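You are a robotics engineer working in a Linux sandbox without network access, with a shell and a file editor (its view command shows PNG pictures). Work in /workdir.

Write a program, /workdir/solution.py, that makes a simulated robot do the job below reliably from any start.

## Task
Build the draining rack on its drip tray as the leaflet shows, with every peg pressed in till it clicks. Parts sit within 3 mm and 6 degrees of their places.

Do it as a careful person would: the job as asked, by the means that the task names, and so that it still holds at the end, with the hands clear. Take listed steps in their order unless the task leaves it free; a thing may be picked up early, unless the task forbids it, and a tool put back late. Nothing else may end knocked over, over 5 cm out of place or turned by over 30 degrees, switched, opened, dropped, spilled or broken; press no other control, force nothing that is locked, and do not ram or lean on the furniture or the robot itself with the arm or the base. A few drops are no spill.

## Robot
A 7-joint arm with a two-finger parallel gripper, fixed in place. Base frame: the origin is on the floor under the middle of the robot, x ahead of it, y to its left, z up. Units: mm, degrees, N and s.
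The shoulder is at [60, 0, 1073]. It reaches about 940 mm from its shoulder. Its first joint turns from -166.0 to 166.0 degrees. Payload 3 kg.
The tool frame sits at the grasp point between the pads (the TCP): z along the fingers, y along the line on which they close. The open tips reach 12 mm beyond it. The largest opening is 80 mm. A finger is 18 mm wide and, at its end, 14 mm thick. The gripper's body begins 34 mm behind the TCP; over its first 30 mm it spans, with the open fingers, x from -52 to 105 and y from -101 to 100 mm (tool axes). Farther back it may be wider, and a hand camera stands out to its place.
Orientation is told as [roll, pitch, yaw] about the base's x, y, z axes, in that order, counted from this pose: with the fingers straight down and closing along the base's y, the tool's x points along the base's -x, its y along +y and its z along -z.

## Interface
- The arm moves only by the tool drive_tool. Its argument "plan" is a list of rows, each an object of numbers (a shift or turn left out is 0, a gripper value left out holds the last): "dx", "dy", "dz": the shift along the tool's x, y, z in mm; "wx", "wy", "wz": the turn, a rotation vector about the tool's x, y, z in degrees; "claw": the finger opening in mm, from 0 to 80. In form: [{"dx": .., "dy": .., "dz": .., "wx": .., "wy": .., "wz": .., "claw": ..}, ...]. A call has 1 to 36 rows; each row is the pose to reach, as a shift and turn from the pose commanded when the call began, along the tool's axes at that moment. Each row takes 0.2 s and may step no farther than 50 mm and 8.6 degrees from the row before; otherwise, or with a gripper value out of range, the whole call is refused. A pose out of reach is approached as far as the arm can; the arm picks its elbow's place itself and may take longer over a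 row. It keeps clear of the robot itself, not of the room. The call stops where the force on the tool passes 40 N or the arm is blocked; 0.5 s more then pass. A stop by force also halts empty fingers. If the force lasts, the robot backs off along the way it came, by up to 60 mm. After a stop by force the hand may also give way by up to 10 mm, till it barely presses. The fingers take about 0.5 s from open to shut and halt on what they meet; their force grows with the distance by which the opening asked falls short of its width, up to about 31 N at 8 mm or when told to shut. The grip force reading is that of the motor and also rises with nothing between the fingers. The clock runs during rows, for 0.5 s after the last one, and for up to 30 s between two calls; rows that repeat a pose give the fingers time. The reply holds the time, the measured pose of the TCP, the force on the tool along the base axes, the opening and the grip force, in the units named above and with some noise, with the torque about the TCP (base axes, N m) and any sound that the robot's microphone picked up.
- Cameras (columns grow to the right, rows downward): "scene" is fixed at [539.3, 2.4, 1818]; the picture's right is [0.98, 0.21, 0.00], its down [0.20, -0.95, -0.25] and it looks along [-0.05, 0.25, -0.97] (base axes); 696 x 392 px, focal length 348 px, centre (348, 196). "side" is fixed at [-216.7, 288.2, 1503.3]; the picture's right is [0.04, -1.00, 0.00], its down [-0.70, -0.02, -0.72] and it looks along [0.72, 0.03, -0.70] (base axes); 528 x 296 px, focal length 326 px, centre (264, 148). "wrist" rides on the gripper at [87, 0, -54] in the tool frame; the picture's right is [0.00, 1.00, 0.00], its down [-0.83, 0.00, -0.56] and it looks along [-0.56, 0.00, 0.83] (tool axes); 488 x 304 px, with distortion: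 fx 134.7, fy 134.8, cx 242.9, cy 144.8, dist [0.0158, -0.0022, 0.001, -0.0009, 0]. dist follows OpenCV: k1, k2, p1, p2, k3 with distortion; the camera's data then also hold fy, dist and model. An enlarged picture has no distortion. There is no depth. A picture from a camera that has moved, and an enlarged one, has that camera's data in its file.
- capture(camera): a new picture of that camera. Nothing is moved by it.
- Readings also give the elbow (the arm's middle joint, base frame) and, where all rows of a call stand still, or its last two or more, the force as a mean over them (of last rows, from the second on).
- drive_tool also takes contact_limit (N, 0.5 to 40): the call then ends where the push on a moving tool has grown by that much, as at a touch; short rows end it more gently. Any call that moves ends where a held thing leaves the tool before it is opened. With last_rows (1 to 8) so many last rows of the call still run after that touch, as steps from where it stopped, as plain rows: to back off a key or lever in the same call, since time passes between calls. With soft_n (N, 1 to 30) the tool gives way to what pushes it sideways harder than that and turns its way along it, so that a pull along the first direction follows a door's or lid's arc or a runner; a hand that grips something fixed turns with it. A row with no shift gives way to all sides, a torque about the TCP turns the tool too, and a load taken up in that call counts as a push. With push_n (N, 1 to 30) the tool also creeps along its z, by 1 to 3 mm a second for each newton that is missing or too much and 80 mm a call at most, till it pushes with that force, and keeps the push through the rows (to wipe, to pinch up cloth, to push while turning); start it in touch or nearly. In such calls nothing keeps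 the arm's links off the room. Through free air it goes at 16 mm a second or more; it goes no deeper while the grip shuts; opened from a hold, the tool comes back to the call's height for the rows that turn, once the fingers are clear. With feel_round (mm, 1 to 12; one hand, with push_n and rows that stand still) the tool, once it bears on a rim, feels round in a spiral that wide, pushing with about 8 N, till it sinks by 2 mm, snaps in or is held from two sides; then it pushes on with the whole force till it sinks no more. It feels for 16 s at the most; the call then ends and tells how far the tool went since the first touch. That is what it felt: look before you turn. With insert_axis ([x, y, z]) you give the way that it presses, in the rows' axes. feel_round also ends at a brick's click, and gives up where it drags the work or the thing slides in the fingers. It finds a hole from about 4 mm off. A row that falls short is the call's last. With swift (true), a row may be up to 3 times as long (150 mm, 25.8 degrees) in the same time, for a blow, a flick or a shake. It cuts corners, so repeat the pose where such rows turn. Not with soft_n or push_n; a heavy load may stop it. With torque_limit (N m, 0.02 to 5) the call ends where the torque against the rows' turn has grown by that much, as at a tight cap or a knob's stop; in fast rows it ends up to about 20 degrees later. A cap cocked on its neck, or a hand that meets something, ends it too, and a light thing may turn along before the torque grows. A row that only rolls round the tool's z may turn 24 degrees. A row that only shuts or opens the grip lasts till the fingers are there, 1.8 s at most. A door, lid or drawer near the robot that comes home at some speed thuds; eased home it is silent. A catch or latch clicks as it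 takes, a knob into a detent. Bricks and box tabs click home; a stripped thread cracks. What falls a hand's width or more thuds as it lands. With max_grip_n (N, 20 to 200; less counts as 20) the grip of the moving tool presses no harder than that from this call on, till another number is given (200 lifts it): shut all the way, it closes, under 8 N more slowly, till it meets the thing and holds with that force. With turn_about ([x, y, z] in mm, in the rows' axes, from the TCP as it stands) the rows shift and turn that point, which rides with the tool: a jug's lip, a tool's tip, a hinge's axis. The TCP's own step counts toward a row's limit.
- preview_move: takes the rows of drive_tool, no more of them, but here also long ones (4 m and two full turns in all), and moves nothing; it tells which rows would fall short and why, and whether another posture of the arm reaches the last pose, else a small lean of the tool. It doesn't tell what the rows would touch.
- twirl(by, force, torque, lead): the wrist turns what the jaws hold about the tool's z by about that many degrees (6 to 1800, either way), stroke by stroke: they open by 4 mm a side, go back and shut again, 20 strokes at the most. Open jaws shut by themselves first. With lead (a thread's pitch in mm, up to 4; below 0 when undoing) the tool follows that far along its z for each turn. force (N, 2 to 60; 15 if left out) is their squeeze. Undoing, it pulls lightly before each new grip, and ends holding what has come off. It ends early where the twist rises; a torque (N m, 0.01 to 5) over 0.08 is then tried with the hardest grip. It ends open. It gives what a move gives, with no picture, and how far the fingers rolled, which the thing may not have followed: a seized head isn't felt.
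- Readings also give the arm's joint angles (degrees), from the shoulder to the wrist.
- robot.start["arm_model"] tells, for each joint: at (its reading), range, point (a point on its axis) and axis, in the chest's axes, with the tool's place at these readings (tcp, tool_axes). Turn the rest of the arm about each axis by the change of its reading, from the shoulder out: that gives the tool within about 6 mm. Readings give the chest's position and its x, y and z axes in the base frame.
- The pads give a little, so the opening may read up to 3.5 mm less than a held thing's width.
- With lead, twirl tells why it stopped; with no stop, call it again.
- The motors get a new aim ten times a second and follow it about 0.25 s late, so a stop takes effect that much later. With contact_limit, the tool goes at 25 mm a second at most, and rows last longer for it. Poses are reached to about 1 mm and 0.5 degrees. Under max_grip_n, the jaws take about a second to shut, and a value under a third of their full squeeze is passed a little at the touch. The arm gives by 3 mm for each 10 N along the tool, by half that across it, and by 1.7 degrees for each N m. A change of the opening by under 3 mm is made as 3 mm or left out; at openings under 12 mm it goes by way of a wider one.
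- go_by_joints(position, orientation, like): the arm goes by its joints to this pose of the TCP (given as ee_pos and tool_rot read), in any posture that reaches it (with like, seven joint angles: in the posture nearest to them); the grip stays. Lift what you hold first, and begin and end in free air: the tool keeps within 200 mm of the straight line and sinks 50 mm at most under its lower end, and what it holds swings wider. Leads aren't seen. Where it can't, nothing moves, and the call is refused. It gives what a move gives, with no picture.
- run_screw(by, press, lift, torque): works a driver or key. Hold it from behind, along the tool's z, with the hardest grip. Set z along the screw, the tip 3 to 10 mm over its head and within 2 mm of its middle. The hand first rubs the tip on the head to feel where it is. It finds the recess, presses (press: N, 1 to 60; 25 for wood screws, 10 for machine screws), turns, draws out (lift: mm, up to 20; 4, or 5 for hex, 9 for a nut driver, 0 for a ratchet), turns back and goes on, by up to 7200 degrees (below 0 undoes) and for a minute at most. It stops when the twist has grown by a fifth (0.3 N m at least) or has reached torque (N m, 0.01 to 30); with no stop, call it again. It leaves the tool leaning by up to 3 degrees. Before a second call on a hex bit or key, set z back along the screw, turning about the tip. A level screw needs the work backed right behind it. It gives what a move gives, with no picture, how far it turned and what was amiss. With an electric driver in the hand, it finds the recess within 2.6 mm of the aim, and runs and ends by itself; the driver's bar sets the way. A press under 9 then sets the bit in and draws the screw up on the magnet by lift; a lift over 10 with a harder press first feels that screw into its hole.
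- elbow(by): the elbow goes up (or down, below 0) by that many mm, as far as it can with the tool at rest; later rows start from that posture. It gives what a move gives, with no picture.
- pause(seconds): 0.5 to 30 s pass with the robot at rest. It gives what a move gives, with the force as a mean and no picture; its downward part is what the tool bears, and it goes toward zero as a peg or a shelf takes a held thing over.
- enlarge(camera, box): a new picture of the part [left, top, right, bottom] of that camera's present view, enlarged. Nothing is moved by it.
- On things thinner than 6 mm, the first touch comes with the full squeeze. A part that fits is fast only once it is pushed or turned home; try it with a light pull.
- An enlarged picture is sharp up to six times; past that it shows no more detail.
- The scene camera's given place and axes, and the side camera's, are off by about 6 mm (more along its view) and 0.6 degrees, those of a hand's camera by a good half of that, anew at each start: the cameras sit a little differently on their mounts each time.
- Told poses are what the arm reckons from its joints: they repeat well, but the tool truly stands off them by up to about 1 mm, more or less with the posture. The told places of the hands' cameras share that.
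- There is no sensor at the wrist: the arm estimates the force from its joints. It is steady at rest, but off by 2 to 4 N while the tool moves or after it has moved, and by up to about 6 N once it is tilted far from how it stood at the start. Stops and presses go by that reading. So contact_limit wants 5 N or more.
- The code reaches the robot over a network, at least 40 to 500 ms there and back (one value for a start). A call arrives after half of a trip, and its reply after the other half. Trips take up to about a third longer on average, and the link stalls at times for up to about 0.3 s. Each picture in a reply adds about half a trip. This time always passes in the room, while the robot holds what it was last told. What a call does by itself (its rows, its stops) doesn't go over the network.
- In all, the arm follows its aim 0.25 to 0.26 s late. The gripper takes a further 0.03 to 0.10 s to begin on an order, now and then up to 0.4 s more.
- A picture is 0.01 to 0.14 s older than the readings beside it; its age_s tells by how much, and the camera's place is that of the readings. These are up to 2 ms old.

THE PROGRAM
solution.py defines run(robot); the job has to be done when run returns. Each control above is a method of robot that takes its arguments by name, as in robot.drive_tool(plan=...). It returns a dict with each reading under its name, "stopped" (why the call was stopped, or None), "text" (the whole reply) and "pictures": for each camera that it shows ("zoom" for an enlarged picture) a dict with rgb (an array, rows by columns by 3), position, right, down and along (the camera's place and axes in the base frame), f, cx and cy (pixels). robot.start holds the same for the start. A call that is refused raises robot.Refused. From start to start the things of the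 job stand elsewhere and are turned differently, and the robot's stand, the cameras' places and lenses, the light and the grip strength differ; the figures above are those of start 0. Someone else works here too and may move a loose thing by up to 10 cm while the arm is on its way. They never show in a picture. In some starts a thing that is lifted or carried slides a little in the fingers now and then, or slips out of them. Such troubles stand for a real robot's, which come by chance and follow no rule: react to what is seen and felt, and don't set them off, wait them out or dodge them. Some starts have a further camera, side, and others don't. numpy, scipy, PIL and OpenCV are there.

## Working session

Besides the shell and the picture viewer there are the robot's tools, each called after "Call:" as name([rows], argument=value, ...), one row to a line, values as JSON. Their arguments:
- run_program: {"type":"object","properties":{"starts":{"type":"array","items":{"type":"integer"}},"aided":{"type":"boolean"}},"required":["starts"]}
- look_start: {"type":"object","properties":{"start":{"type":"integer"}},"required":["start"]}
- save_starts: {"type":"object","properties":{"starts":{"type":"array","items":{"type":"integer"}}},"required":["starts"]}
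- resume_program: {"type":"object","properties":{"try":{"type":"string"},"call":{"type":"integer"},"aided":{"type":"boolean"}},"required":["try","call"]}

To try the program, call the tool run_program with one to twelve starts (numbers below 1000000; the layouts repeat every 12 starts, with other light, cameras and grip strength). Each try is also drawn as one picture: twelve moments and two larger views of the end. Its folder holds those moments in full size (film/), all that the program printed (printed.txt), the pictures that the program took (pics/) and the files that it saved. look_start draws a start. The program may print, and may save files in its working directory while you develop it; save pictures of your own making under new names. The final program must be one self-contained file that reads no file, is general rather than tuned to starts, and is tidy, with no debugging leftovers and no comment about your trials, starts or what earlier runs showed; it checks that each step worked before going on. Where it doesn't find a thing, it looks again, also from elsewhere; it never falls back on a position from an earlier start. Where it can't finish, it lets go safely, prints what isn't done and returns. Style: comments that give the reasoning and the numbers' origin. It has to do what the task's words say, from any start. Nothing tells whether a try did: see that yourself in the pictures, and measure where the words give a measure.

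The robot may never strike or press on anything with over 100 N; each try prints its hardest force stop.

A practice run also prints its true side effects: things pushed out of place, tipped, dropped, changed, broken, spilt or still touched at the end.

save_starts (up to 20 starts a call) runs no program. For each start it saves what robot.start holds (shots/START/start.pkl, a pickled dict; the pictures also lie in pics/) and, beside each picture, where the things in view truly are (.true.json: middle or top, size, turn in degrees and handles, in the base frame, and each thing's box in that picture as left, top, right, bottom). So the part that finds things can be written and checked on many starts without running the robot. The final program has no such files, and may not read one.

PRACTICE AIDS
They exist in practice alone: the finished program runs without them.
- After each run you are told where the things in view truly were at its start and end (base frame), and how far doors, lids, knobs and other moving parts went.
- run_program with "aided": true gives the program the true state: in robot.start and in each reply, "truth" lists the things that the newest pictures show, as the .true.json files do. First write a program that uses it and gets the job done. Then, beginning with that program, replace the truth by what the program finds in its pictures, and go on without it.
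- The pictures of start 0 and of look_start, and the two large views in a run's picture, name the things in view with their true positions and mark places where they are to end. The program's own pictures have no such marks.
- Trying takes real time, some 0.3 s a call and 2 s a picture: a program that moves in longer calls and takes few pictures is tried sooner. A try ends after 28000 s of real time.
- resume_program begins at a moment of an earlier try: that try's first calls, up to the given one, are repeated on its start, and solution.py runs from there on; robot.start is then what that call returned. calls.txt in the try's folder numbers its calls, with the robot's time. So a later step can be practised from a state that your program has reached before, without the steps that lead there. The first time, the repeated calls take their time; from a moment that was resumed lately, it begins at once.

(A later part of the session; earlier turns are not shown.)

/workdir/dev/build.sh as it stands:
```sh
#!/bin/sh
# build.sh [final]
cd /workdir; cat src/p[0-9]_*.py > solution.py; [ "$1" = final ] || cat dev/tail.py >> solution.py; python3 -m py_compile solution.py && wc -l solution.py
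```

Call:
run_program(starts=[12000,12001,12002,12003,12004,12005,12006,12007,12008,12009,12010,12011], aided=false)

```text
start 12000: the program ran to its end; ended at 785 s after 618 calls; force stops 0; side effects: none; picture: runs/043_start12000/film.png
truly, at the start (base frame, mm): short bearer middle [463.0, 209.0, 758.0], turned -41.0 degrees; short bearer middle [412.0, 467.0, 758.0], turned -129.0 degrees; peg rail middle [332.0, 516.0, 758.0], turned 45.0 degrees; peg rail middle [227.0, 596.0, 740.0], turned 45.0 degrees; cutlery pot middle [573.0, 44.0, 790.0], turned 45.0 degrees; cutlery divider middle [855.0, -1.0, 799.0], turned -140.0 degrees; plate peg middle [643.0, 49.0, 785.0], turned -45.0 degrees; plate peg middle [682.0, 88.0, 785.0], turned -45.0 degrees; plate peg middle [721.0, 127.0, 785.0], turned -45.0 degrees; plate peg middle [760.0, 166.0, 785.0], turned -45.0 degrees; plate peg middle [679.0, 14.0, 785.0], turned -45.0 degrees; plate peg middle [718.0, 53.0, 785.0], turned -45.0 degrees; plate peg middle [757.0, 92.0, 785.0], turned -45.0 degrees; plate peg middle [796.0, 131.0, 785.0], turned -45.0 degrees; tall glass peg middle [799.0, 205.0, 810.0], turned -45.0 degrees; tall glass peg middle [834.0, 170.0, 810.0], turned -45.0 degrees
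truly, at the end (base frame, mm): short bearer middle [598.0, 271.0, 765.0], turned 45.0 degrees; short bearer middle [468.0, 401.0, 765.0], turned -135.0 degrees; peg rail middle [563.0, 366.0, 777.0], turned -45.0 degrees; peg rail middle [503.0, 306.0, 777.0], turned -45.0 degrees; cutlery pot middle [687.0, 245.0, 797.0], turned 56.0 degrees; cutlery divider middle [686.0, 245.0, 810.0], turned -136.0 degrees; plate peg middle [519.0, 410.0, 815.0], turned -141.0 degrees; plate peg middle [578.0, 351.0, 815.0], turned 53.0 degrees; plate peg middle [458.0, 351.0, 815.0], turned -10.0 degrees; plate peg middle [518.0, 291.0, 815.0], turned 30.0 degrees; plate peg middle [548.0, 380.0, 815.0], turned -77.0 degrees; plate peg middle [608.0, 321.0, 815.0], turned -78.0 degrees; plate peg middle [488.0, 321.0, 816.0], turned -10.0 degrees; plate peg middle [548.0, 261.0, 815.0], turned -10.0 degrees; tall glass peg middle [601.0, 191.0, 817.0], turned -30.0 degrees; tall glass peg middle [635.0, 157.0, 817.0], turned -58.0 degrees
rail: it slipped out of the fingers
The rack is built, and every peg has clicked.

start 12001: the program ran to its end; ended at 719 s after 556 calls; force stops 0; side effects: none; picture: runs/043_start12001/film.png
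truly, at the start (base frame, mm): short bearer middle [325.0, 566.0, 758.0], turned 45.0 degrees; short bearer middle [286.0, 605.0, 758.0], turned 45.0 degrees; peg rail middle [262.0, 658.0, 758.0], turned 45.0 degrees; peg rail middle [145.0, 665.0, 758.0], turned -107.0 degrees; cutlery pot middle [873.0, 253.0, 790.0], turned 102.0 degrees; cutlery divider middle [711.0, 166.0, 799.0], turned 122.0 degrees; plate peg middle [573.0, 191.0, 785.0], turned -45.0 degrees; plate peg middle [612.0, 230.0, 785.0], turned -45.0 degrees; plate peg middle [651.0, 269.0, 785.0], turned -45.0 degrees; plate peg middle [689.0, 308.0, 785.0], turned -45.0 degrees; plate peg middle [608.0, 156.0, 785.0], turned -45.0 degrees; plate peg middle [647.0, 194.0, 785.0], turned -45.0 degrees; plate peg middle [686.0, 233.0, 785.0], turned -45.0 degrees; plate peg middle [725.0, 272.0, 785.0], turned -45.0 degrees; tall glass peg middle [728.0, 346.0, 810.0], turned -45.0 degrees; tall glass peg middle [764.0, 311.0, 810.0], turned -45.0 degrees
truly, at the end (base frame, mm): short bearer middle [398.0, 542.0, 765.0], turned 45.0 degrees; short bearer middle [529.0, 412.0, 765.0], turned 45.0 degrees; peg rail middle [494.0, 507.0, 777.0], turned 135.0 degrees; peg rail middle [434.0, 447.0, 777.0], turned -45.0 degrees; cutlery pot middle [617.0, 386.0, 797.0], turned 101.0 degrees; cutlery divider middle [616.0, 385.0, 810.0], turned 135.0 degrees; plate peg middle [449.0, 551.0, 815.0], turned -6.0 degrees; plate peg middle [509.0, 492.0, 815.0], turned 5.0 degrees; plate peg middle [390.0, 491.0, 816.0], turned 6.0 degrees; plate peg middle [449.0, 432.0, 815.0], turned 33.0 degrees; plate peg middle [479.0, 522.0, 815.0], turned 15.0 degrees; plate peg middle [539.0, 462.0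, 815.0], turned 12.0 degrees; plate peg middle [420.0, 462.0, 815.0], turned -108.0 degrees; plate peg middle [479.0, 403.0, 815.0], turned -6.0 degrees; tall glass peg middle [531.0, 332.0, 817.0], turned -27.0 degrees; tall glass peg middle [565.0, 298.0, 817.0], turned -70.0 degrees
The rack is built, and every peg has clicked.

start 12002: the program ran to its end; ended at 912 s after 723 calls; force stops 0; side effects: none; picture: runs/043_start12002/film.png
truly, at the start (base frame, mm): short bearer middle [396.0, 566.0, 758.0], turned 45.0 degrees; short bearer middle [357.0, 605.0, 758.0], turned 45.0 degrees; peg rail middle [332.0, 658.0, 758.0], turned 45.0 degrees; peg rail middle [233.0, 692.0, 758.0], turned -113.0 degrees; cutlery pot middle [938.0, 231.0, 790.0], turned 151.0 degrees; cutlery divider middle [797.0, 64.0, 799.0], turned -60.0 degrees; plate peg middle [643.0, 191.0, 785.0], turned -45.0 degrees; plate peg middle [682.0, 230.0, 785.0], turned -45.0 degrees; plate peg middle [721.0, 269.0, 785.0], turned -45.0 degrees; plate peg middle [760.0, 308.0, 785.0], turned -45.0 degrees; plate peg middle [679.0, 156.0, 785.0], turned -45.0 degrees; plate peg middle [718.0, 194.0, 785.0], turned -45.0 degrees; plate peg middle [757.0, 233.0, 785.0], turned -45.0 degrees; plate peg middle [796.0, 272.0, 785.0], turned -45.0 degrees; tall glass peg middle [799.0, 346.0, 810.0], turned -45.0 degrees; tall glass peg middle [834.0, 311.0, 810.0], turned -45.0 degrees
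truly, at the end (base frame, mm): short bearer middle [470.0, 543.0, 765.0], turned 45.0 degrees; short bearer middle [600.0, 412.0, 765.0], turned 45.0 degrees; peg rail middle [565.0, 507.0, 777.0], turned 135.0 degrees; peg rail middle [505.0, 447.0, 777.0], turned -45.0 degrees; cutlery pot middle [689.0, 387.0, 797.0], turned -149.0 degrees; cutlery divider middle [688.0, 386.0, 810.0], turned -46.0 degrees; plate peg middle [520.0, 552.0, 815.0], turned -18.0 degrees; plate peg middle [580.0, 492.0, 815.0], turned -48.0 degrees; plate peg middle [461.0, 492.0, 815.0], turned -93.0 degrees; plate peg middle [520.0, 432.0, 816.0], turned 36.0 degrees; plate peg middle [550.0, 522.0, 815.0], turned 16.0 degrees; plate peg middle [609.0, 463.0, 815.0], turned 30.0 degrees; plate peg middle [490.0, 462.0, 815.0], turned -78.0 degrees; plate peg middle [550.0, 403.0, 815.0], turned -65.0 degrees; tall glass peg middle [601.0, 333.0, 817.0], turned -25.0 degrees; tall glass peg middle [636.0, 298.0, 817.0], turned -68.0 degrees
plate peg: it did not click
The rack is built, and every peg has clicked.

start 12003: the program ran to its end; ended at 861 s after 554 calls; force stops 0; side effects: none; picture: runs/043_start12003/film.png
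truly, at the start (base frame, mm): short bearer middle [396.0, 566.0, 758.0], turned 45.0 degrees; short bearer middle [357.0, 605.0, 758.0], turned 45.0 degrees; peg rail middle [322.0, 702.0, 758.0], turned 30.0 degrees; peg rail middle [358.0, 450.0, 758.0], turned 133.0 degrees; cutlery pot middle [568.0, 213.0, 790.0], turned -15.0 degrees; cutlery divider middle [783.0, 176.0, 799.0], turned -87.0 degrees; plate peg middle [643.0, 191.0, 785.0], turned -45.0 degrees; plate peg middle [682.0, 230.0, 785.0], turned -45.0 degrees; plate peg middle [721.0, 269.0, 785.0], turned -45.0 degrees; plate peg middle [760.0, 308.0, 785.0], turned -45.0 degrees; plate peg middle [679.0, 156.0, 785.0], turned -45.0 degrees; plate peg middle [718.0, 194.0, 785.0], turned -45.0 degrees; plate peg middle [757.0, 233.0, 785.0], turned -45.0 degrees; plate peg middle [796.0, 272.0, 785.0], turned -45.0 degrees; tall glass peg middle [799.0, 346.0, 810.0], turned -45.0 degrees; tall glass peg middle [834.0, 311.0, 810.0], turned -45.0 degrees
truly, at the end (base frame, mm): short bearer middle [600.0, 412.0, 765.0], turned 45.0 degrees; short bearer middle [470.0, 542.0, 765.0], turned 45.0 degrees; peg rail middle [505.0, 448.0, 777.0], turned 135.0 degrees; peg rail middle [565.0, 507.0, 777.0], turned 135.0 degrees; cutlery pot middle [688.0, 387.0, 797.0], turned -23.0 degrees; cutlery divider middle [687.0, 387.0, 810.0], turned -46.0 degrees; plate peg middle [520.0, 552.0, 815.0], turned 58.0 degrees; plate peg middle [580.0, 493.0, 815.0], turned 55.0 degrees; plate peg middle [461.0, 492.0, 816.0], turned 7.0 degrees; plate peg middle [520.0, 433.0, 815.0], turned 36.0 degrees; plate peg middle [550.0, 522.0, 815.0], turned 31.0 degrees; plate peg middle [609.0, 463.0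, 815.0], turned -62.0 degrees; plate peg middle [491.0, 463.0, 815.0], turned 41.0 degrees; plate peg middle [550.0, 403.0, 815.0], turned -5.0 degrees; tall glass peg middle [601.0, 333.0, 817.0], turned -25.0 degrees; tall glass peg middle [636.0, 299.0, 817.0], turned -68.0 degrees
The rack is built, and every peg has clicked.

start 12004: the program ran to its end; ended at 707 s after 591 calls; force stops 0; side effects: none; picture: runs/043_start12004/film.png
truly, at the start (base frame, mm): short bearer middle [356.0, 687.0, 758.0], turned 50.0 degrees; short bearer middle [359.0, 470.0, 758.0], turned 42.0 degrees; peg rail middle [368.0, 552.0, 758.0], turned 45.0 degrees; peg rail middle [329.0, 590.0, 758.0], turned 45.0 degrees; cutlery pot middle [947.0, 103.0, 790.0], turned 141.0 degrees; cutlery divider middle [863.0, 75.0, 799.0], turned -102.0 degrees; plate peg middle [679.0, 85.0, 785.0], turned -45.0 degrees; plate peg middle [718.0, 124.0, 785.0], turned -45.0 degrees; plate peg middle [757.0, 163.0, 785.0], turned -45.0 degrees; plate peg middle [796.0, 202.0, 785.0], turned -45.0 degrees; plate peg middle [714.0, 49.0, 785.0], turned -45.0 degrees; plate peg middle [753.0, 88.0, 785.0], turned -45.0 degrees; plate peg middle [792.0, 127.0, 785.0], turned -45.0 degrees; plate peg middle [831.0, 166.0, 785.0], turned -45.0 degrees; tall glass peg middle [834.0, 240.0, 810.0], turned -45.0 degrees; tall glass peg middle [870.0, 205.0, 810.0], turned -45.0 degrees
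truly, at the end (base frame, mm): short bearer middle [504.0, 436.0, 765.0], turned 45.0 degrees; short bearer middle [635.0, 306.0, 765.0], turned 45.0 degrees; peg rail middle [540.0, 341.0, 777.0], turned -45.0 degrees; peg rail middle [600.0, 400.0, 777.0], turned -45.0 degrees; cutlery pot middle [724.0, 280.0, 797.0], turned 74.0 degrees; cutlery divider middle [724.0, 280.0, 810.0], turned -45.0 degrees; plate peg middle [555.0, 445.0, 815.0], turned -7.0 degrees; plate peg middle [615.0, 385.0, 815.0], turned -55.0 degrees; plate peg middle [495.0, 385.0, 815.0], turned -12.0 degrees; plate peg middle [555.0, 326.0, 815.0], turned -45.0 degrees; plate peg middle [585.0, 415.0, 815.0], turned -48.0 degrees; plate peg middle [644.0, 356.0, 815.0], turned -67.0 degrees; plate peg middle [525.0, 355.0, 815.0], turned -54.0 degrees; plate peg middle [585.0, 296.0, 815.0], turned -28.0 degrees; tall glass peg middle [637.0, 226.0, 817.0], turned -47.0 degrees; tall glass peg middle [671.0, 192.0, 817.0], turned -59.0 degrees
rail: it is no longer where it was
The rack is built, and every peg has clicked.

start 12005: the program ran to its end; ended at 887 s after 633 calls; force stops 1, the hardest at 40 N; side effects: none; picture: runs/043_start12005/film.png
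truly, at the start (base frame, mm): short bearer middle [342.0, 250.0, 758.0], turned 143.0 degrees; short bearer middle [251.0, 499.0, 758.0], turned 45.0 degrees; peg rail middle [197.0, 520.0, 758.0], turned 46.0 degrees; peg rail middle [122.0, 624.0, 743.0], turned -136.0 degrees; cutlery pot middle [827.0, 90.0, 790.0], turned -90.0 degrees; cutlery divider middle [801.0, -51.0, 749.0], turned -147.0 degrees; plate peg middle [537.0, 85.0, 785.0], turned -45.0 degrees; plate peg middle [576.0, 124.0, 785.0], turned -45.0 degrees; plate peg middle [615.0, 163.0, 785.0], turned -45.0 degrees; plate peg middle [654.0, 202.0, 785.0], turned -45.0 degrees; plate peg middle [573.0, 49.0, 785.0], turned -45.0 degrees; plate peg middle [612.0, 88.0, 785.0], turned -45.0 degrees; plate peg middle [651.0, 127.0, 785.0], turned -45.0 degrees; plate peg middle [689.0, 166.0, 785.0], turned -45.0 degrees; tall glass peg middle [693.0, 240.0, 810.0], turned -45.0 degrees; tall glass peg middle [728.0, 205.0, 810.0], turned -45.0 degrees
truly, at the end (base frame, mm): short bearer middle [363.0, 436.0, 765.0], turned -135.0 degrees; short bearer middle [493.0, 307.0, 765.0], turned 45.0 degrees; peg rail middle [458.0, 402.0, 777.0], turned 135.0 degrees; peg rail middle [399.0, 342.0, 777.0], turned -45.0 degrees; cutlery pot middle [582.0, 281.0, 797.0], turned -81.0 degrees; cutlery divider middle [581.0, 280.0, 810.0], turned 45.0 degrees; plate peg middle [413.0, 446.0, 815.0], turned 21.0 degrees; plate peg middle [473.0, 387.0, 815.0], turned -45.0 degrees; plate peg middle [354.0, 386.0, 815.0], turned -61.0 degrees; plate peg middle [414.0, 327.0, 815.0], turned -48.0 degrees; plate peg middle [443.0, 417.0, 815.0], turned 12.0 degrees; plate peg middle [502.0, 357.0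, 815.0], turned -98.0 degrees; plate peg middle [384.0, 356.0, 815.0], turned -86.0 degrees; plate peg middle [444.0, 297.0, 815.0], turned -44.0 degrees; tall glass peg middle [495.0, 226.0, 817.0], turned -18.0 degrees; tall glass peg middle [530.0, 193.0, 817.0], turned -62.0 degrees
bearer: it slipped out of the fingers
The rack is built, and every peg has clicked.

start 12006: the program ran to its end; ended at 870 s after 558 calls; force stops 0; side effects: none; picture: runs/043_start12006/film.png
truly, at the start (base frame, mm): short bearer middle [391.0, 323.0, 758.0], turned -39.0 degrees; short bearer middle [357.0, 534.0, 758.0], turned 45.0 degrees; peg rail middle [332.0, 587.0, 758.0], turned 45.0 degrees; peg rail middle [262.0, 619.0, 758.0], turned 65.0 degrees; cutlery pot middle [921.0, 120.0, 790.0], turned -43.0 degrees; cutlery divider middle [739.0, -28.0, 799.0], turned 57.0 degrees; plate peg middle [643.0, 120.0, 785.0], turned -45.0 degrees; plate peg middle [682.0, 159.0, 785.0], turned -45.0 degrees; plate peg middle [721.0, 198.0, 785.0], turned -45.0 degrees; plate peg middle [760.0, 237.0, 785.0], turned -45.0 degrees; plate peg middle [679.0, 85.0, 785.0], turned -45.0 degrees; plate peg middle [718.0, 124.0, 785.0], turned -45.0 degrees; plate peg middle [757.0, 163.0, 785.0], turned -45.0 degrees; plate peg middle [796.0, 202.0, 785.0], turned -45.0 degrees; tall glass peg middle [799.0, 276.0, 810.0], turned -45.0 degrees; tall glass peg middle [834.0, 240.0, 810.0], turned -45.0 degrees
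truly, at the end (base frame, mm): short bearer middle [470.0, 471.0, 765.0], turned 45.0 degrees; short bearer middle [600.0, 342.0, 765.0], turned 45.0 degrees; peg rail middle [565.0, 436.0, 777.0], turned -45.0 degrees; peg rail middle [505.0, 376.0, 777.0], turned -45.0 degrees; cutlery pot middle [688.0, 315.0, 797.0], turned 10.0 degrees; cutlery divider middle [687.0, 315.0, 810.0], turned 45.0 degrees; plate peg middle [520.0, 481.0, 815.0], turned 1.0 degrees; plate peg middle [580.0, 422.0, 815.0], turned 16.0 degrees; plate peg middle [461.0, 421.0, 815.0], turned -17.0 degrees; plate peg middle [520.0, 361.0, 815.0], turned -48.0 degrees; plate peg middle [550.0, 451.0, 815.0], turned -100.0 degrees; plate peg middle [610.0, 392.0, 815.0], turned -70.0 degrees; plate peg middle [490.0, 391.0, 816.0], turned -88.0 degrees; plate peg middle [550.0, 332.0, 816.0], turned -30.0 degrees; tall glass peg middle [602.0, 261.0, 817.0], turned -18.0 degrees; tall glass peg middle [636.0, 227.0, 817.0], turned -62.0 degrees
The rack is built, and every peg has clicked.

start 12007: the program ran to its end; ended at 751 s after 556 calls; force stops 0; side effects: none; picture: runs/043_start12007/film.png
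truly, at the start (base frame, mm): short bearer middle [351.0, 293.0, 758.0], turned 140.0 degrees; short bearer middle [244.0, 518.0, 758.0], turned -129.0 degrees; peg rail middle [234.0, 581.0, 758.0], turned 45.0 degrees; peg rail middle [169.0, 673.0, 752.0], turned -145.0 degrees; cutlery pot middle [827.0, 116.0, 790.0], turned -165.0 degrees; cutlery divider middle [666.0, 13.0, 799.0], turned 83.0 degrees; plate peg middle [573.0, 120.0, 785.0], turned -45.0 degrees; plate peg middle [612.0, 159.0, 785.0], turned -45.0 degrees; plate peg middle [651.0, 198.0, 785.0], turned -45.0 degrees; plate peg middle [689.0, 237.0, 785.0], turned -45.0 degrees; plate peg middle [608.0, 85.0, 785.0], turned -45.0 degrees; plate peg middle [647.0, 124.0, 785.0], turned -45.0 degrees; plate peg middle [686.0, 163.0, 785.0], turned -45.0 degrees; plate peg middle [725.0, 202.0, 785.0], turned -45.0 degrees; tall glass peg middle [728.0, 276.0, 810.0], turned -45.0 degrees; tall glass peg middle [764.0, 240.0, 810.0], turned -45.0 degrees
truly, at the end (base frame, mm): short bearer middle [529.0, 342.0, 765.0], turned -135.0 degrees; short bearer middle [398.0, 472.0, 765.0], turned -135.0 degrees; peg rail middle [493.0, 437.0, 777.0], turned 135.0 degrees; peg rail middle [434.0, 377.0, 777.0], turned -45.0 degrees; cutlery pot middle [617.0, 316.0, 797.0], turned -159.0 degrees; cutlery divider middle [616.0, 316.0, 810.0], turned 135.0 degrees; plate peg middle [449.0, 482.0, 815.0], turned -13.0 degrees; plate peg middle [508.0, 422.0, 815.0], turned 14.0 degrees; plate peg middle [389.0, 421.0, 815.0], turned -18.0 degrees; plate peg middle [449.0, 362.0, 815.0], turned 42.0 degrees; plate peg middle [478.0, 452.0, 815.0], turned -10.0 degrees; plate peg middle [538.0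, 393.0, 815.0], turned -86.0 degrees; plate peg middle [419.0, 392.0, 815.0], turned 16.0 degrees; plate peg middle [478.0, 332.0, 815.0], turned -61.0 degrees; tall glass peg middle [531.0, 262.0, 817.0], turned -21.0 degrees; tall glass peg middle [565.0, 228.0, 817.0], turned -64.0 degrees
The rack is built, and every peg has clicked.

start 12008: the program ran to its end; ended at 739 s after 581 calls; force stops 0; side effects: none; picture: runs/043_start12008/film.png
truly, at the start (base frame, mm): short bearer middle [431.0, 530.0, 758.0], turned 45.0 degrees; short bearer middle [456.0, 308.0, 758.0], turned -32.0 degrees; peg rail middle [368.0, 622.0, 758.0], turned 45.0 degrees; peg rail middle [277.0, 614.0, 758.0], turned -136.0 degrees; cutlery pot middle [853.0, 163.0, 790.0], turned -14.0 degrees; cutlery divider middle [768.0, 75.0, 799.0], turned 116.0 degrees; plate peg middle [679.0, 156.0, 785.0], turned -45.0 degrees; plate peg middle [718.0, 194.0, 785.0], turned -45.0 degrees; plate peg middle [757.0, 233.0, 785.0], turned -45.0 degrees; plate peg middle [796.0, 272.0, 785.0], turned -45.0 degrees; plate peg middle [714.0, 120.0, 785.0], turned -45.0 degrees; plate peg middle [753.0, 159.0, 785.0], turned -45.0 degrees; plate peg middle [792.0, 198.0, 785.0], turned -45.0 degrees; plate peg middle [831.0, 237.0, 785.0], turned -45.0 degrees; tall glass peg middle [834.0, 311.0, 810.0], turned -45.0 degrees; tall glass peg middle [870.0, 276.0, 810.0], turned -45.0 degrees
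truly, at the end (base frame, mm): short bearer middle [504.0, 508.0, 765.0], turned 45.0 degrees; short bearer middle [634.0, 378.0, 765.0], turned 45.0 degrees; peg rail middle [599.0, 473.0, 777.0], turned -45.0 degrees; peg rail middle [539.0, 413.0, 777.0], turned 135.0 degrees; cutlery pot middle [724.0, 352.0, 797.0], turned -11.0 degrees; cutlery divider middle [722.0, 352.0, 810.0], turned 135.0 degrees; plate peg middle [555.0, 517.0, 815.0], turned -14.0 degrees; plate peg middle [614.0, 458.0, 815.0], turned 29.0 degrees; plate peg middle [495.0, 458.0, 815.0], turned -19.0 degrees; plate peg middle [554.0, 398.0, 815.0], turned 40.0 degrees; plate peg middle [584.0, 488.0, 815.0], turned -57.0 degrees; plate peg middle [644.0, 428.0, 815.0], turned -28.0 degrees; plate peg middle [525.0, 428.0, 815.0], turned 15.0 degrees; plate peg middle [584.0, 368.0, 815.0], turned -47.0 degrees; tall glass peg middle [636.0, 297.0, 817.0], turned -20.0 degrees; tall glass peg middle [670.0, 263.0, 817.0], turned -4.0 degrees
The rack is built, and every peg has clicked.

start 12009: the program ran to its end; ended at 650 s after 577 calls; force stops 0; side effects: none; picture: runs/043_start12009/film.png
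truly, at the start (base frame, mm): short bearer middle [395.0, 313.0, 758.0], turned -42.0 degrees; short bearer middle [237.0, 558.0, 758.0], turned 51.0 degrees; peg rail middle [368.0, 552.0, 758.0], turned 45.0 degrees; peg rail middle [329.0, 590.0, 758.0], turned 45.0 degrees; cutlery pot middle [932.0, 62.0, 790.0], turned 120.0 degrees; cutlery divider middle [738.0, -1.0, 799.0], turned -154.0 degrees; plate peg middle [679.0, 85.0, 785.0], turned -45.0 degrees; plate peg middle [718.0, 124.0, 785.0], turned -45.0 degrees; plate peg middle [757.0, 163.0, 785.0], turned -45.0 degrees; plate peg middle [796.0, 202.0, 785.0], turned -45.0 degrees; plate peg middle [714.0, 49.0, 785.0], turned -45.0 degrees; plate peg middle [753.0, 88.0, 785.0], turned -45.0 degrees; plate peg middle [792.0, 127.0, 785.0], turned -45.0 degrees; plate peg middle [831.0, 166.0, 785.0], turned -45.0 degrees; tall glass peg middle [834.0, 240.0, 810.0], turned -45.0 degrees; tall glass peg middle [870.0, 205.0, 810.0], turned -45.0 degrees
truly, at the end (base frame, mm): short bearer middle [635.0, 306.0, 765.0], turned 45.0 degrees; short bearer middle [504.0, 435.0, 765.0], turned 45.0 degrees; peg rail middle [599.0, 400.0, 777.0], turned -45.0 degrees; peg rail middle [540.0, 340.0, 777.0], turned -45.0 degrees; cutlery pot middle [723.0, 281.0, 797.0], turned 176.0 degrees; cutlery divider middle [722.0, 281.0, 810.0], turned -136.0 degrees; plate peg middle [554.0, 445.0, 815.0], turned 7.0 degrees; plate peg middle [614.0, 385.0, 815.0], turned 51.0 degrees; plate peg middle [495.0, 385.0, 815.0], turned -12.0 degrees; plate peg middle [555.0, 325.0, 815.0], turned 31.0 degrees; plate peg middle [584.0, 415.0, 815.0], turned -17.0 degrees; plate peg middle [644.0, 356.0,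 815.0], turned -110.0 degrees; plate peg middle [525.0, 355.0, 815.0], turned -98.0 degrees; plate peg middle [585.0, 296.0, 815.0], turned -42.0 degrees; tall glass peg middle [637.0, 227.0, 817.0], turned -47.0 degrees; tall glass peg middle [672.0, 193.0, 817.0], turned -58.0 degrees
The rack is built, and every peg has clicked.

start 12010: the program ran to its end; ended at 747 s after 572 calls; force stops 0; side effects: none; picture: runs/043_start12010/film.png
truly, at the start (base frame, mm): short bearer middle [361.0, 389.0, 758.0], turned 45.0 degrees; short bearer middle [322.0, 428.0, 758.0], turned 45.0 degrees; peg rail middle [297.0, 481.0, 758.0], turned 45.0 degrees; peg rail middle [258.0, 520.0, 758.0], turned 45.0 degrees; cutlery pot middle [817.0, -59.0, 790.0], turned 60.0 degrees; cutlery divider middle [665.0, -93.0, 799.0], turned -89.0 degrees; plate peg middle [608.0, 14.0, 785.0], turned -45.0 degrees; plate peg middle [647.0, 53.0, 785.0], turned -45.0 degrees; plate peg middle [686.0, 92.0, 785.0], turned -45.0 degrees; plate peg middle [725.0, 131.0, 785.0], turned -45.0 degrees; plate peg middle [643.0, -21.0, 785.0], turned -45.0 degrees; plate peg middle [682.0, 18.0, 785.0], turned -45.0 degrees; plate peg middle [721.0, 57.0, 785.0], turned -45.0 degrees; plate peg middle [760.0, 95.0, 785.0], turned -45.0 degrees; tall glass peg middle [764.0, 170.0, 810.0], turned -45.0 degrees; tall glass peg middle [799.0, 134.0, 810.0], turned -45.0 degrees
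truly, at the end (base frame, mm): short bearer middle [434.0, 366.0, 765.0], turned 45.0 degrees; short bearer middle [564.0, 236.0, 765.0], turned 45.0 degrees; peg rail middle [529.0, 330.0, 777.0], turned -45.0 degrees; peg rail middle [469.0, 270.0, 777.0], turned -45.0 degrees; cutlery pot middle [652.0, 210.0, 797.0], turned 85.0 degrees; cutlery divider middle [652.0, 210.0, 810.0], turned -46.0 degrees; plate peg middle [484.0, 375.0, 815.0], turned 0.0 degrees; plate peg middle [544.0, 315.0, 815.0], turned -48.0 degrees; plate peg middle [425.0, 315.0, 815.0], turned -7.0 degrees; plate peg middle [484.0, 256.0, 815.0], turned 32.0 degrees; plate peg middle [514.0, 345.0, 815.0], turned -103.0 degrees; plate peg middle [573.0, 286.0, 815.0], turned -106.0 degrees; plate peg middle [454.0, 285.0, 815.0], turned -44.0 degrees; plate peg middle [514.0, 226.0, 815.0], turned -67.0 degrees; tall glass peg middle [566.0, 156.0, 817.0], turned -43.0 degrees; tall glass peg middle [600.0, 121.0, 817.0], turned -54.0 degrees
pot: it is no longer where it was
The rack is built, and every peg has clicked.

start 12011: the program ran to its end; ended at 740 s after 562 calls; force stops 0; side effects: none; picture: runs/043_start12011/film.png
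truly, at the start (base frame, mm): short bearer middle [327.0, 269.0, 758.0], turned -56.0 degrees; short bearer middle [295.0, 409.0, 758.0], turned -133.0 degrees; peg rail middle [297.0, 481.0, 758.0], turned 45.0 degrees; peg rail middle [190.0, 537.0, 756.0], turned 77.0 degrees; cutlery pot middle [702.0, -122.0, 790.0], turned 165.0 degrees; cutlery divider middle [769.0, -30.0, 799.0], turned -18.0 degrees; plate peg middle [608.0, 14.0, 785.0], turned -45.0 degrees; plate peg middle [647.0, 53.0, 785.0], turned -45.0 degrees; plate peg middle [686.0, 92.0, 785.0], turned -45.0 degrees; plate peg middle [725.0, 131.0, 785.0], turned -45.0 degrees; plate peg middle [643.0, -21.0, 785.0], turned -45.0 degrees; plate peg middle [682.0, 18.0, 785.0], turned -45.0 degrees; plate peg middle [721.0, 57.0, 785.0], turned -45.0 degrees; plate peg middle [760.0, 95.0, 785.0], turned -45.0 degrees; tall glass peg middle [764.0, 170.0, 810.0], turned -45.0 degrees; tall glass peg middle [799.0, 134.0, 810.0], turned -45.0 degrees
truly, at the end (base frame, mm): short bearer middle [564.0, 235.0, 765.0], turned -135.0 degrees; short bearer middle [434.0, 365.0, 765.0], turned -135.0 degrees; peg rail middle [529.0, 329.0, 777.0], turned -45.0 degrees; peg rail middle [469.0, 270.0, 777.0], turned -45.0 degrees; cutlery pot middle [653.0, 210.0, 797.0], turned -169.0 degrees; cutlery divider middle [653.0, 209.0, 810.0], turned 45.0 degrees; plate peg middle [484.0, 374.0, 815.0], turned -1.0 degrees; plate peg middle [543.0, 314.0, 815.0], turned 26.0 degrees; plate peg middle [425.0, 314.0, 815.0], turned -7.0 degrees; plate peg middle [484.0, 255.0, 815.0], turned 34.0 degrees; plate peg middle [514.0, 344.0, 815.0], turned 31.0 degrees; plate peg middle [573.0, 285.0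, 815.0], turned 43.0 degrees; plate peg middle [454.0, 285.0, 815.0], turned -109.0 degrees; plate peg middle [514.0, 225.0, 815.0], turned -7.0 degrees; tall glass peg middle [566.0, 156.0, 817.0], turned -43.0 degrees; tall glass peg middle [600.0, 121.0, 817.0], turned -55.0 degrees
The rack is built, and every peg has clicked.
```

View /workdir/runs/043_start12002/film.png

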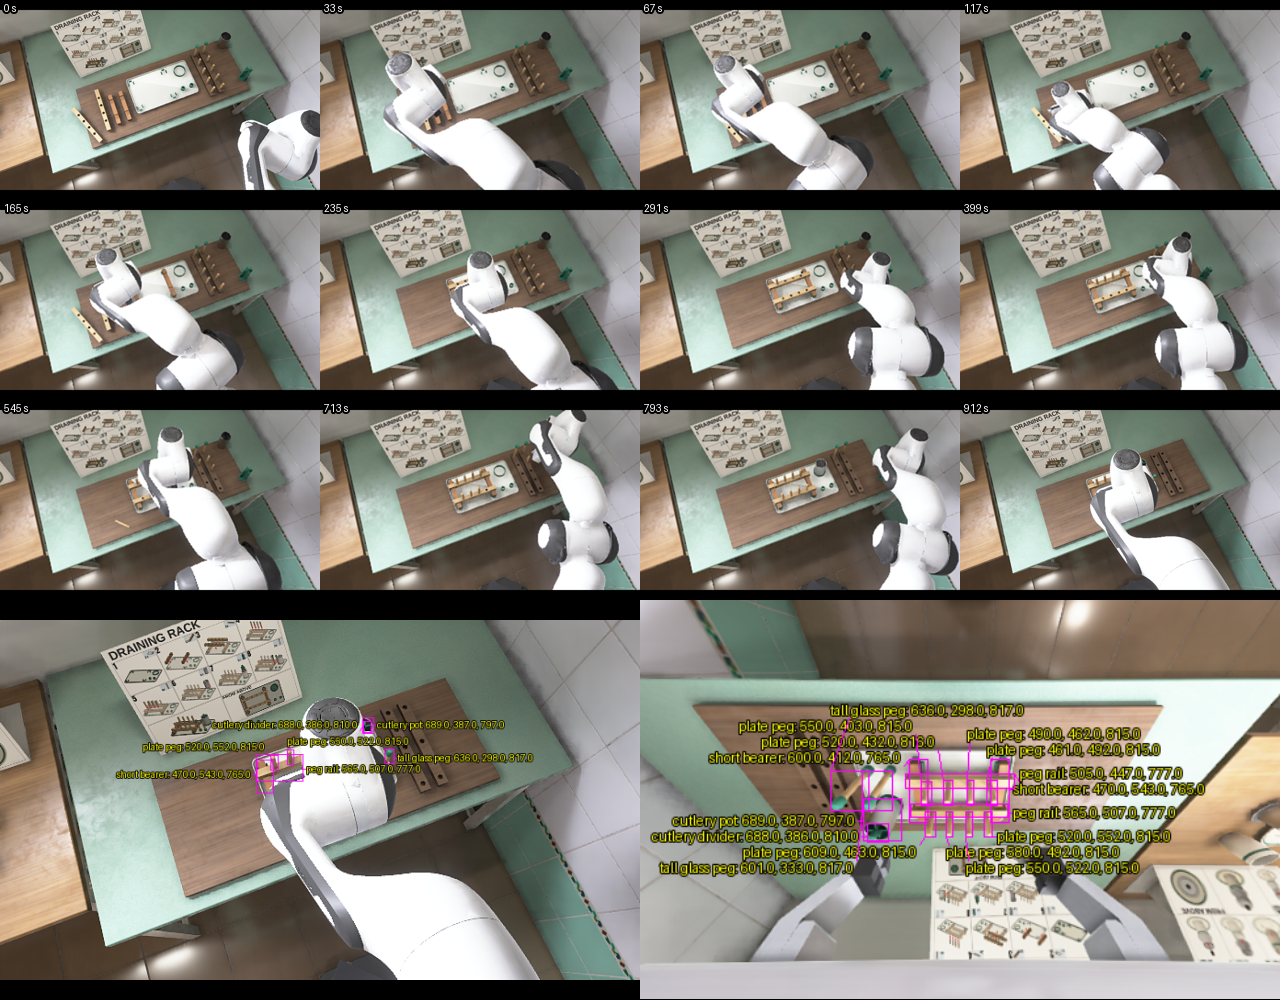

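```bash
cd /workdir; ls runs/043_start12005 runs/043_start12005/film | head -40; grep -v "drive_tool$\|enlarge$" runs/043_start12005/calls.txt | head
```

```text
runs/043_start12005:
calls.txt
film
film.png
pics
printed.txt
solution.py

runs/043_start12005/film:
00_0s.png
01_35s.png
02_71s.png
03_126s.png
04_159s.png
05_222s.png
06_276s.png
07_381s.png
08_473s.png
09_650s.png
10_763s.png
11_887s.png
20 32.6 s go_by_joints
27 41.4 s go_by_joints
42 73.4 s go_by_joints
134 222.1 s go_by_joints
165 268.5 s go_by_joints
350 513.6 s go_by_joints
516 744.9 s go_by_joints
613 864.5 s go_by_joints
```

```bash
cd /workdir; dev/build.sh
```

```text
2280 solution.py
```

Call:
run_program(starts=[12002,12005,12010], aided=true)

```text
start 12002: the program ran to its end; ended at 724 s after 560 calls; force stops 0; side effects: none; picture: runs/044_start12002/film.png
truly, at the start (base frame, mm): short bearer middle [396.0, 566.0, 758.0], turned 45.0 degrees; short bearer middle [357.0, 605.0, 758.0], turned 45.0 degrees; peg rail middle [332.0, 658.0, 758.0], turned 45.0 degrees; peg rail middle [233.0, 692.0, 758.0], turned -113.0 degrees; cutlery pot middle [938.0, 231.0, 790.0], turned 151.0 degrees; cutlery divider middle [797.0, 64.0, 799.0], turned -60.0 degrees; plate peg middle [643.0, 191.0, 785.0], turned -45.0 degrees; plate peg middle [682.0, 230.0, 785.0], turned -45.0 degrees; plate peg middle [721.0, 269.0, 785.0], turned -45.0 degrees; plate peg middle [760.0, 308.0, 785.0], turned -45.0 degrees; plate peg middle [679.0, 156.0, 785.0], turned -45.0 degrees; plate peg middle [718.0, 194.0, 785.0], turned -45.0 degrees; plate peg middle [757.0, 233.0, 785.0], turned -45.0 degrees; plate peg middle [796.0, 272.0, 785.0], turned -45.0 degrees; tall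 glass peg middle [799.0, 346.0, 810.0], turned -45.0 degrees; tall glass peg middle [834.0, 311.0, 810.0], turned -45.0 degrees
truly, at the end (base frame, mm): short bearer middle [469.0, 542.0, 765.0], turned 45.0 degrees; short bearer middle [599.0, 412.0, 765.0], turned 45.0 degrees; peg rail middle [564.0, 506.0, 777.0], turned 135.0 degrees; peg rail middle [504.0, 446.0, 777.0], turned -45.0 degrees; cutlery pot middle [689.0, 386.0, 797.0], turned -148.0 degrees; cutlery divider middle [688.0, 386.0, 810.0], turned -45.0 degrees; plate peg middle [520.0, 551.0, 815.0], turned -19.0 degrees; plate peg middle [579.0, 491.0, 815.0], turned 8.0 degrees; plate peg middle [460.0, 491.0, 815.0], turned -5.0 degrees; plate peg middle [519.0, 431.0, 815.0], turned 35.0 degrees; plate peg middle [550.0, 521.0, 815.0], turned 1.0 degrees; plate peg middle [609.0, 462.0, 815.0], turned 29.0 degrees; plate peg middle [490.0, 461.0, 815.0], turned -77.0 degrees; plate peg middle [549.0, 402.0, 815.0], turned -65.0 degrees; tall glass peg middle [602.0, 333.0, 817.0], turned -24.0 degrees; tall glass peg middle [636.0, 298.0, 817.0], turned -67.0 degrees
The rack is built, and every peg has clicked.

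start 12005: the program ran to its end; ended at 866 s after 625 calls; force stops 0; side effects: none; picture: runs/044_start12005/film.png
truly, at the start (base frame, mm): short bearer middle [342.0, 250.0, 758.0], turned 143.0 degrees; short bearer middle [251.0, 499.0, 758.0], turned 45.0 degrees; peg rail middle [197.0, 520.0, 758.0], turned 46.0 degrees; peg rail middle [122.0, 624.0, 743.0], turned -136.0 degrees; cutlery pot middle [827.0, 90.0, 790.0], turned -90.0 degrees; cutlery divider middle [801.0, -51.0, 749.0], turned -147.0 degrees; plate peg middle [537.0, 85.0, 785.0], turned -45.0 degrees; plate peg middle [576.0, 124.0, 785.0], turned -45.0 degrees; plate peg middle [615.0, 163.0, 785.0], turned -45.0 degrees; plate peg middle [654.0, 202.0, 785.0], turned -45.0 degrees; plate peg middle [573.0, 49.0, 785.0], turned -45.0 degrees; plate peg middle [612.0, 88.0, 785.0], turned -45.0 degrees; plate peg middle [651.0, 127.0, 785.0], turned -45.0 degrees; plate peg middle [689.0, 166.0, 785.0], turned -45.0 degrees; tall glass peg middle [693.0, 240.0, 810.0], turned -45.0 degrees; tall glass peg middle [728.0, 205.0, 810.0], turned -45.0 degrees
truly, at the end (base frame, mm): short bearer middle [364.0, 436.0, 765.0], turned -135.0 degrees; short bearer middle [494.0, 306.0, 765.0], turned 45.0 degrees; peg rail middle [458.0, 401.0, 777.0], turned 135.0 degrees; peg rail middle [399.0, 342.0, 777.0], turned -45.0 degrees; cutlery pot middle [582.0, 280.0, 797.0], turned -81.0 degrees; cutlery divider middle [581.0, 279.0, 810.0], turned 45.0 degrees; plate peg middle [414.0, 446.0, 815.0], turned 21.0 degrees; plate peg middle [473.0, 386.0, 815.0], turned -44.0 degrees; plate peg middle [355.0, 386.0, 816.0], turned -61.0 degrees; plate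 peg middle [414.0, 327.0, 815.0], turned -48.0 degrees; plate peg middle [444.0, 416.0, 815.0], turned 11.0 degrees; plate peg middle [503.0, 356.0, 816.0], turned -99.0 degrees; plate peg middle [384.0, 357.0, 816.0], turned -87.0 degrees; plate peg middle [444.0, 297.0, 815.0], turned -30.0 degrees; tall glass peg middle [495.0, 226.0, 817.0], turned -19.0 degrees; tall glass peg middle [529.0, 192.0, 817.0], turned -62.0 degrees
rail: it slipped out of the fingers
The rack is built, and every peg has clicked.

start 12010: the program ran to its end; ended at 741 s after 569 calls; force stops 0; side effects: none; picture: runs/044_start12010/film.png
truly, at the start (base frame, mm): short bearer middle [361.0, 389.0, 758.0], turned 45.0 degrees; short bearer middle [322.0, 428.0, 758.0], turned 45.0 degrees; peg rail middle [297.0, 481.0, 758.0], turned 45.0 degrees; peg rail middle [258.0, 520.0, 758.0], turned 45.0 degrees; cutlery pot middle [817.0, -59.0, 790.0], turned 60.0 degrees; cutlery divider middle [665.0, -93.0, 799.0], turned -89.0 degrees; plate peg middle [608.0, 14.0, 785.0], turned -45.0 degrees; plate peg middle [647.0, 53.0, 785.0], turned -45.0 degrees; plate peg middle [686.0, 92.0, 785.0], turned -45.0 degrees; plate peg middle [725.0, 131.0, 785.0], turned -45.0 degrees; plate peg middle [643.0, -21.0, 785.0], turned -45.0 degrees; plate peg middle [682.0, 18.0, 785.0], turned -45.0 degrees; plate peg middle [721.0, 57.0, 785.0], turned -45.0 degrees; plate peg middle [760.0, 95.0, 785.0], turned -45.0 degrees; tall glass peg middle [764.0, 170.0, 810.0], turned -45.0 degrees; tall glass peg middle [799.0, 134.0, 810.0], turned -45.0 degrees
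truly, at the end (base frame, mm): short bearer middle [434.0, 365.0, 765.0], turned 45.0 degrees; short bearer middle [564.0, 235.0, 765.0], turned 45.0 degrees; peg rail middle [528.0, 330.0, 777.0], turned -45.0 degrees; peg rail middle [469.0, 270.0, 777.0], turned -45.0 degrees; cutlery pot middle [652.0, 209.0, 797.0], turned 80.0 degrees; cutlery divider middle [652.0, 209.0, 810.0], turned -46.0 degrees; plate peg middle [484.0, 374.0, 815.0], turned -1.0 degrees; plate peg middle [543.0, 315.0, 815.0], turned -48.0 degrees; plate peg middle [425.0, 314.0, 815.0], turned -6.0 degrees; plate peg middle [484.0, 255.0, 815.0], turned 32.0 degrees; plate peg middle [514.0, 345.0, 816.0], turned 166.0 degrees; plate peg middle [573.0, 285.0, 815.0], turned -91.0 degrees; plate peg middle [454.0, 285.0, 815.0], turned -48.0 degrees; plate peg middle [514.0, 226.0, 815.0], turned -66.0 degrees; tall glass peg middle [566.0, 155.0, 817.0], turned -43.0 degrees; tall glass peg middle [600.0, 121.0, 817.0], turned -55.0 degrees
bearer: it slipped out of the fingers
The rack is built, and every peg has clicked.
```

```bash
cd /workdir; cp bak/final_043.py solution.py; ls runs/043_start12002/pics | grep png | sed 's/_zoom.png//' | tr '\n' ' '; echo; awk '$1>=330 && $1<=480 && $4!="drive_tool"{printf "%s:%s ", $1,$2}' runs/043_start12002/calls.txt; cat dev/mont.py
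```

```text
000_scene.png 000_side.png 000_wrist.png 001 004 006 008 011 015 017 020 022 026 028 031 033 036 038 041 043 046 048 051 053 056 058 061 063 066 068 070 073 074 078 089 097 099 101 104 105 108 117 125 128 130 132 133 136 147 156 158 161 163 164 168 178 186 188 190 192 193 196 206 225 227 228 231 241 259 261 262 266 275 293 295 296 300 309 327 329 330 334 343 356 369 383 397 410 416 418 420 422 424 426 429 431 433 435 438 442 443 448 457 464 467 469 471 473 475 476 480 491 498 504 506 507 510 527 529 531 533 535 537 538 541 551 567 569 570 574 583 599 601 602 606 615 631 633 634 638 647 654 656 658 660 661 664 674 681 683 685 687 688 691 700 719 721 722 725 734 753 755 757 759 761 763 765 767 769 771 773 775 
330:436.1 343:448.2 357:461.4 369:472.5 375:480.5 377:482.3 379:484.0 381:485.9 383:487.7 385:489.5 387:491.5 389:493.7 391:497.9 393:500.5 396:506.0 400:510.8 401:511.2 405:518.7 414:533.2 421:543.4 423:545.2 425:546.9 427:548.7 429:551.0 431:552.8 432:553.4 436:563.2 446:581.5 453:587.6 458:597.2 459:597.4 461:599.2 462:599.7 465:602.8 import cv2,numpy as np,sys
# usage: mont.py out cols width files...
out,cols,w=sys.argv[1],int(sys.argv[2]),int(sys.argv[3])
ims=[]
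for f in sys.argv[4:]:
    im=cv2.imread(f); h=int(round(im.shape[0]*w/im.shape[1]))
    im=cv2.resize(im,(w,h),interpolation=cv2.INTER_AREA if w<im.shape[1] else cv2.INTER_CUBIC)
    cv2.putText(im,f.split('/')[-1][:-4],(4,14),0,0.45,(0,0,255),1)
    ims.append(im)
H=max(i.shape[0] for i in ims)
ims=[cv2.copyMakeBorder(i,0,H-i.shape[0],0,0,cv2.BORDER_CONSTANT) for i in ims]
while len(ims)%cols: ims.append(np.zeros_like(ims[0]))
cv2.imwrite(out,np.vstack([np.hstack(ims[r:r+cols]) for r in range(0,len(ims),cols)]))
```

```bash
cd /workdir/runs/043_start12002/pics; python3 /workdir/dev/mont.py /workdir/dev/a.png 3 420 343_zoom.png 356_zoom.png 369_zoom.png 383_zoom.png 397_zoom.png 410_zoom.png 416_zoom.png 429_zoom.png 431_zoom.png; awk '$1>=312 && $1<=376{printf "%s:%s%s ", $1,$2,($4=="enlarge"?"E":"")}' ../calls.txt
```

```text
312:420.0 313:421.0 314:421.9 315:422.9 316:423.8 317:424.0E 318:425.4 319:426.4 320:427.4 321:428.3 322:429.2 323:430.2 324:431.1 325:432.1 326:433.0 327:434.0 328:434.9 329:435.9 330:436.1E 331:437.6 332:438.5 333:439.5 334:440.4 335:441.4 336:442.3 337:443.3 338:444.2 339:445.1 340:446.1 341:447.1 342:448.0 343:448.2E 344:449.6 345:450.6 346:451.6 347:452.5 348:453.5 349:454.5 350:455.4 351:456.4 352:457.3 353:458.3 354:459.2 355:460.2 356:461.1 357:461.4E 358:462.8 359:463.7 360:464.7 361:465.6 362:466.6 363:467.6 364:468.5 365:469.4 366:470.4 367:471.3 368:472.3 369:472.5E 370:473.7 371:475.5 372:477.0 373:478.3 374:480.2 375:480.5E 376:482.0 
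```

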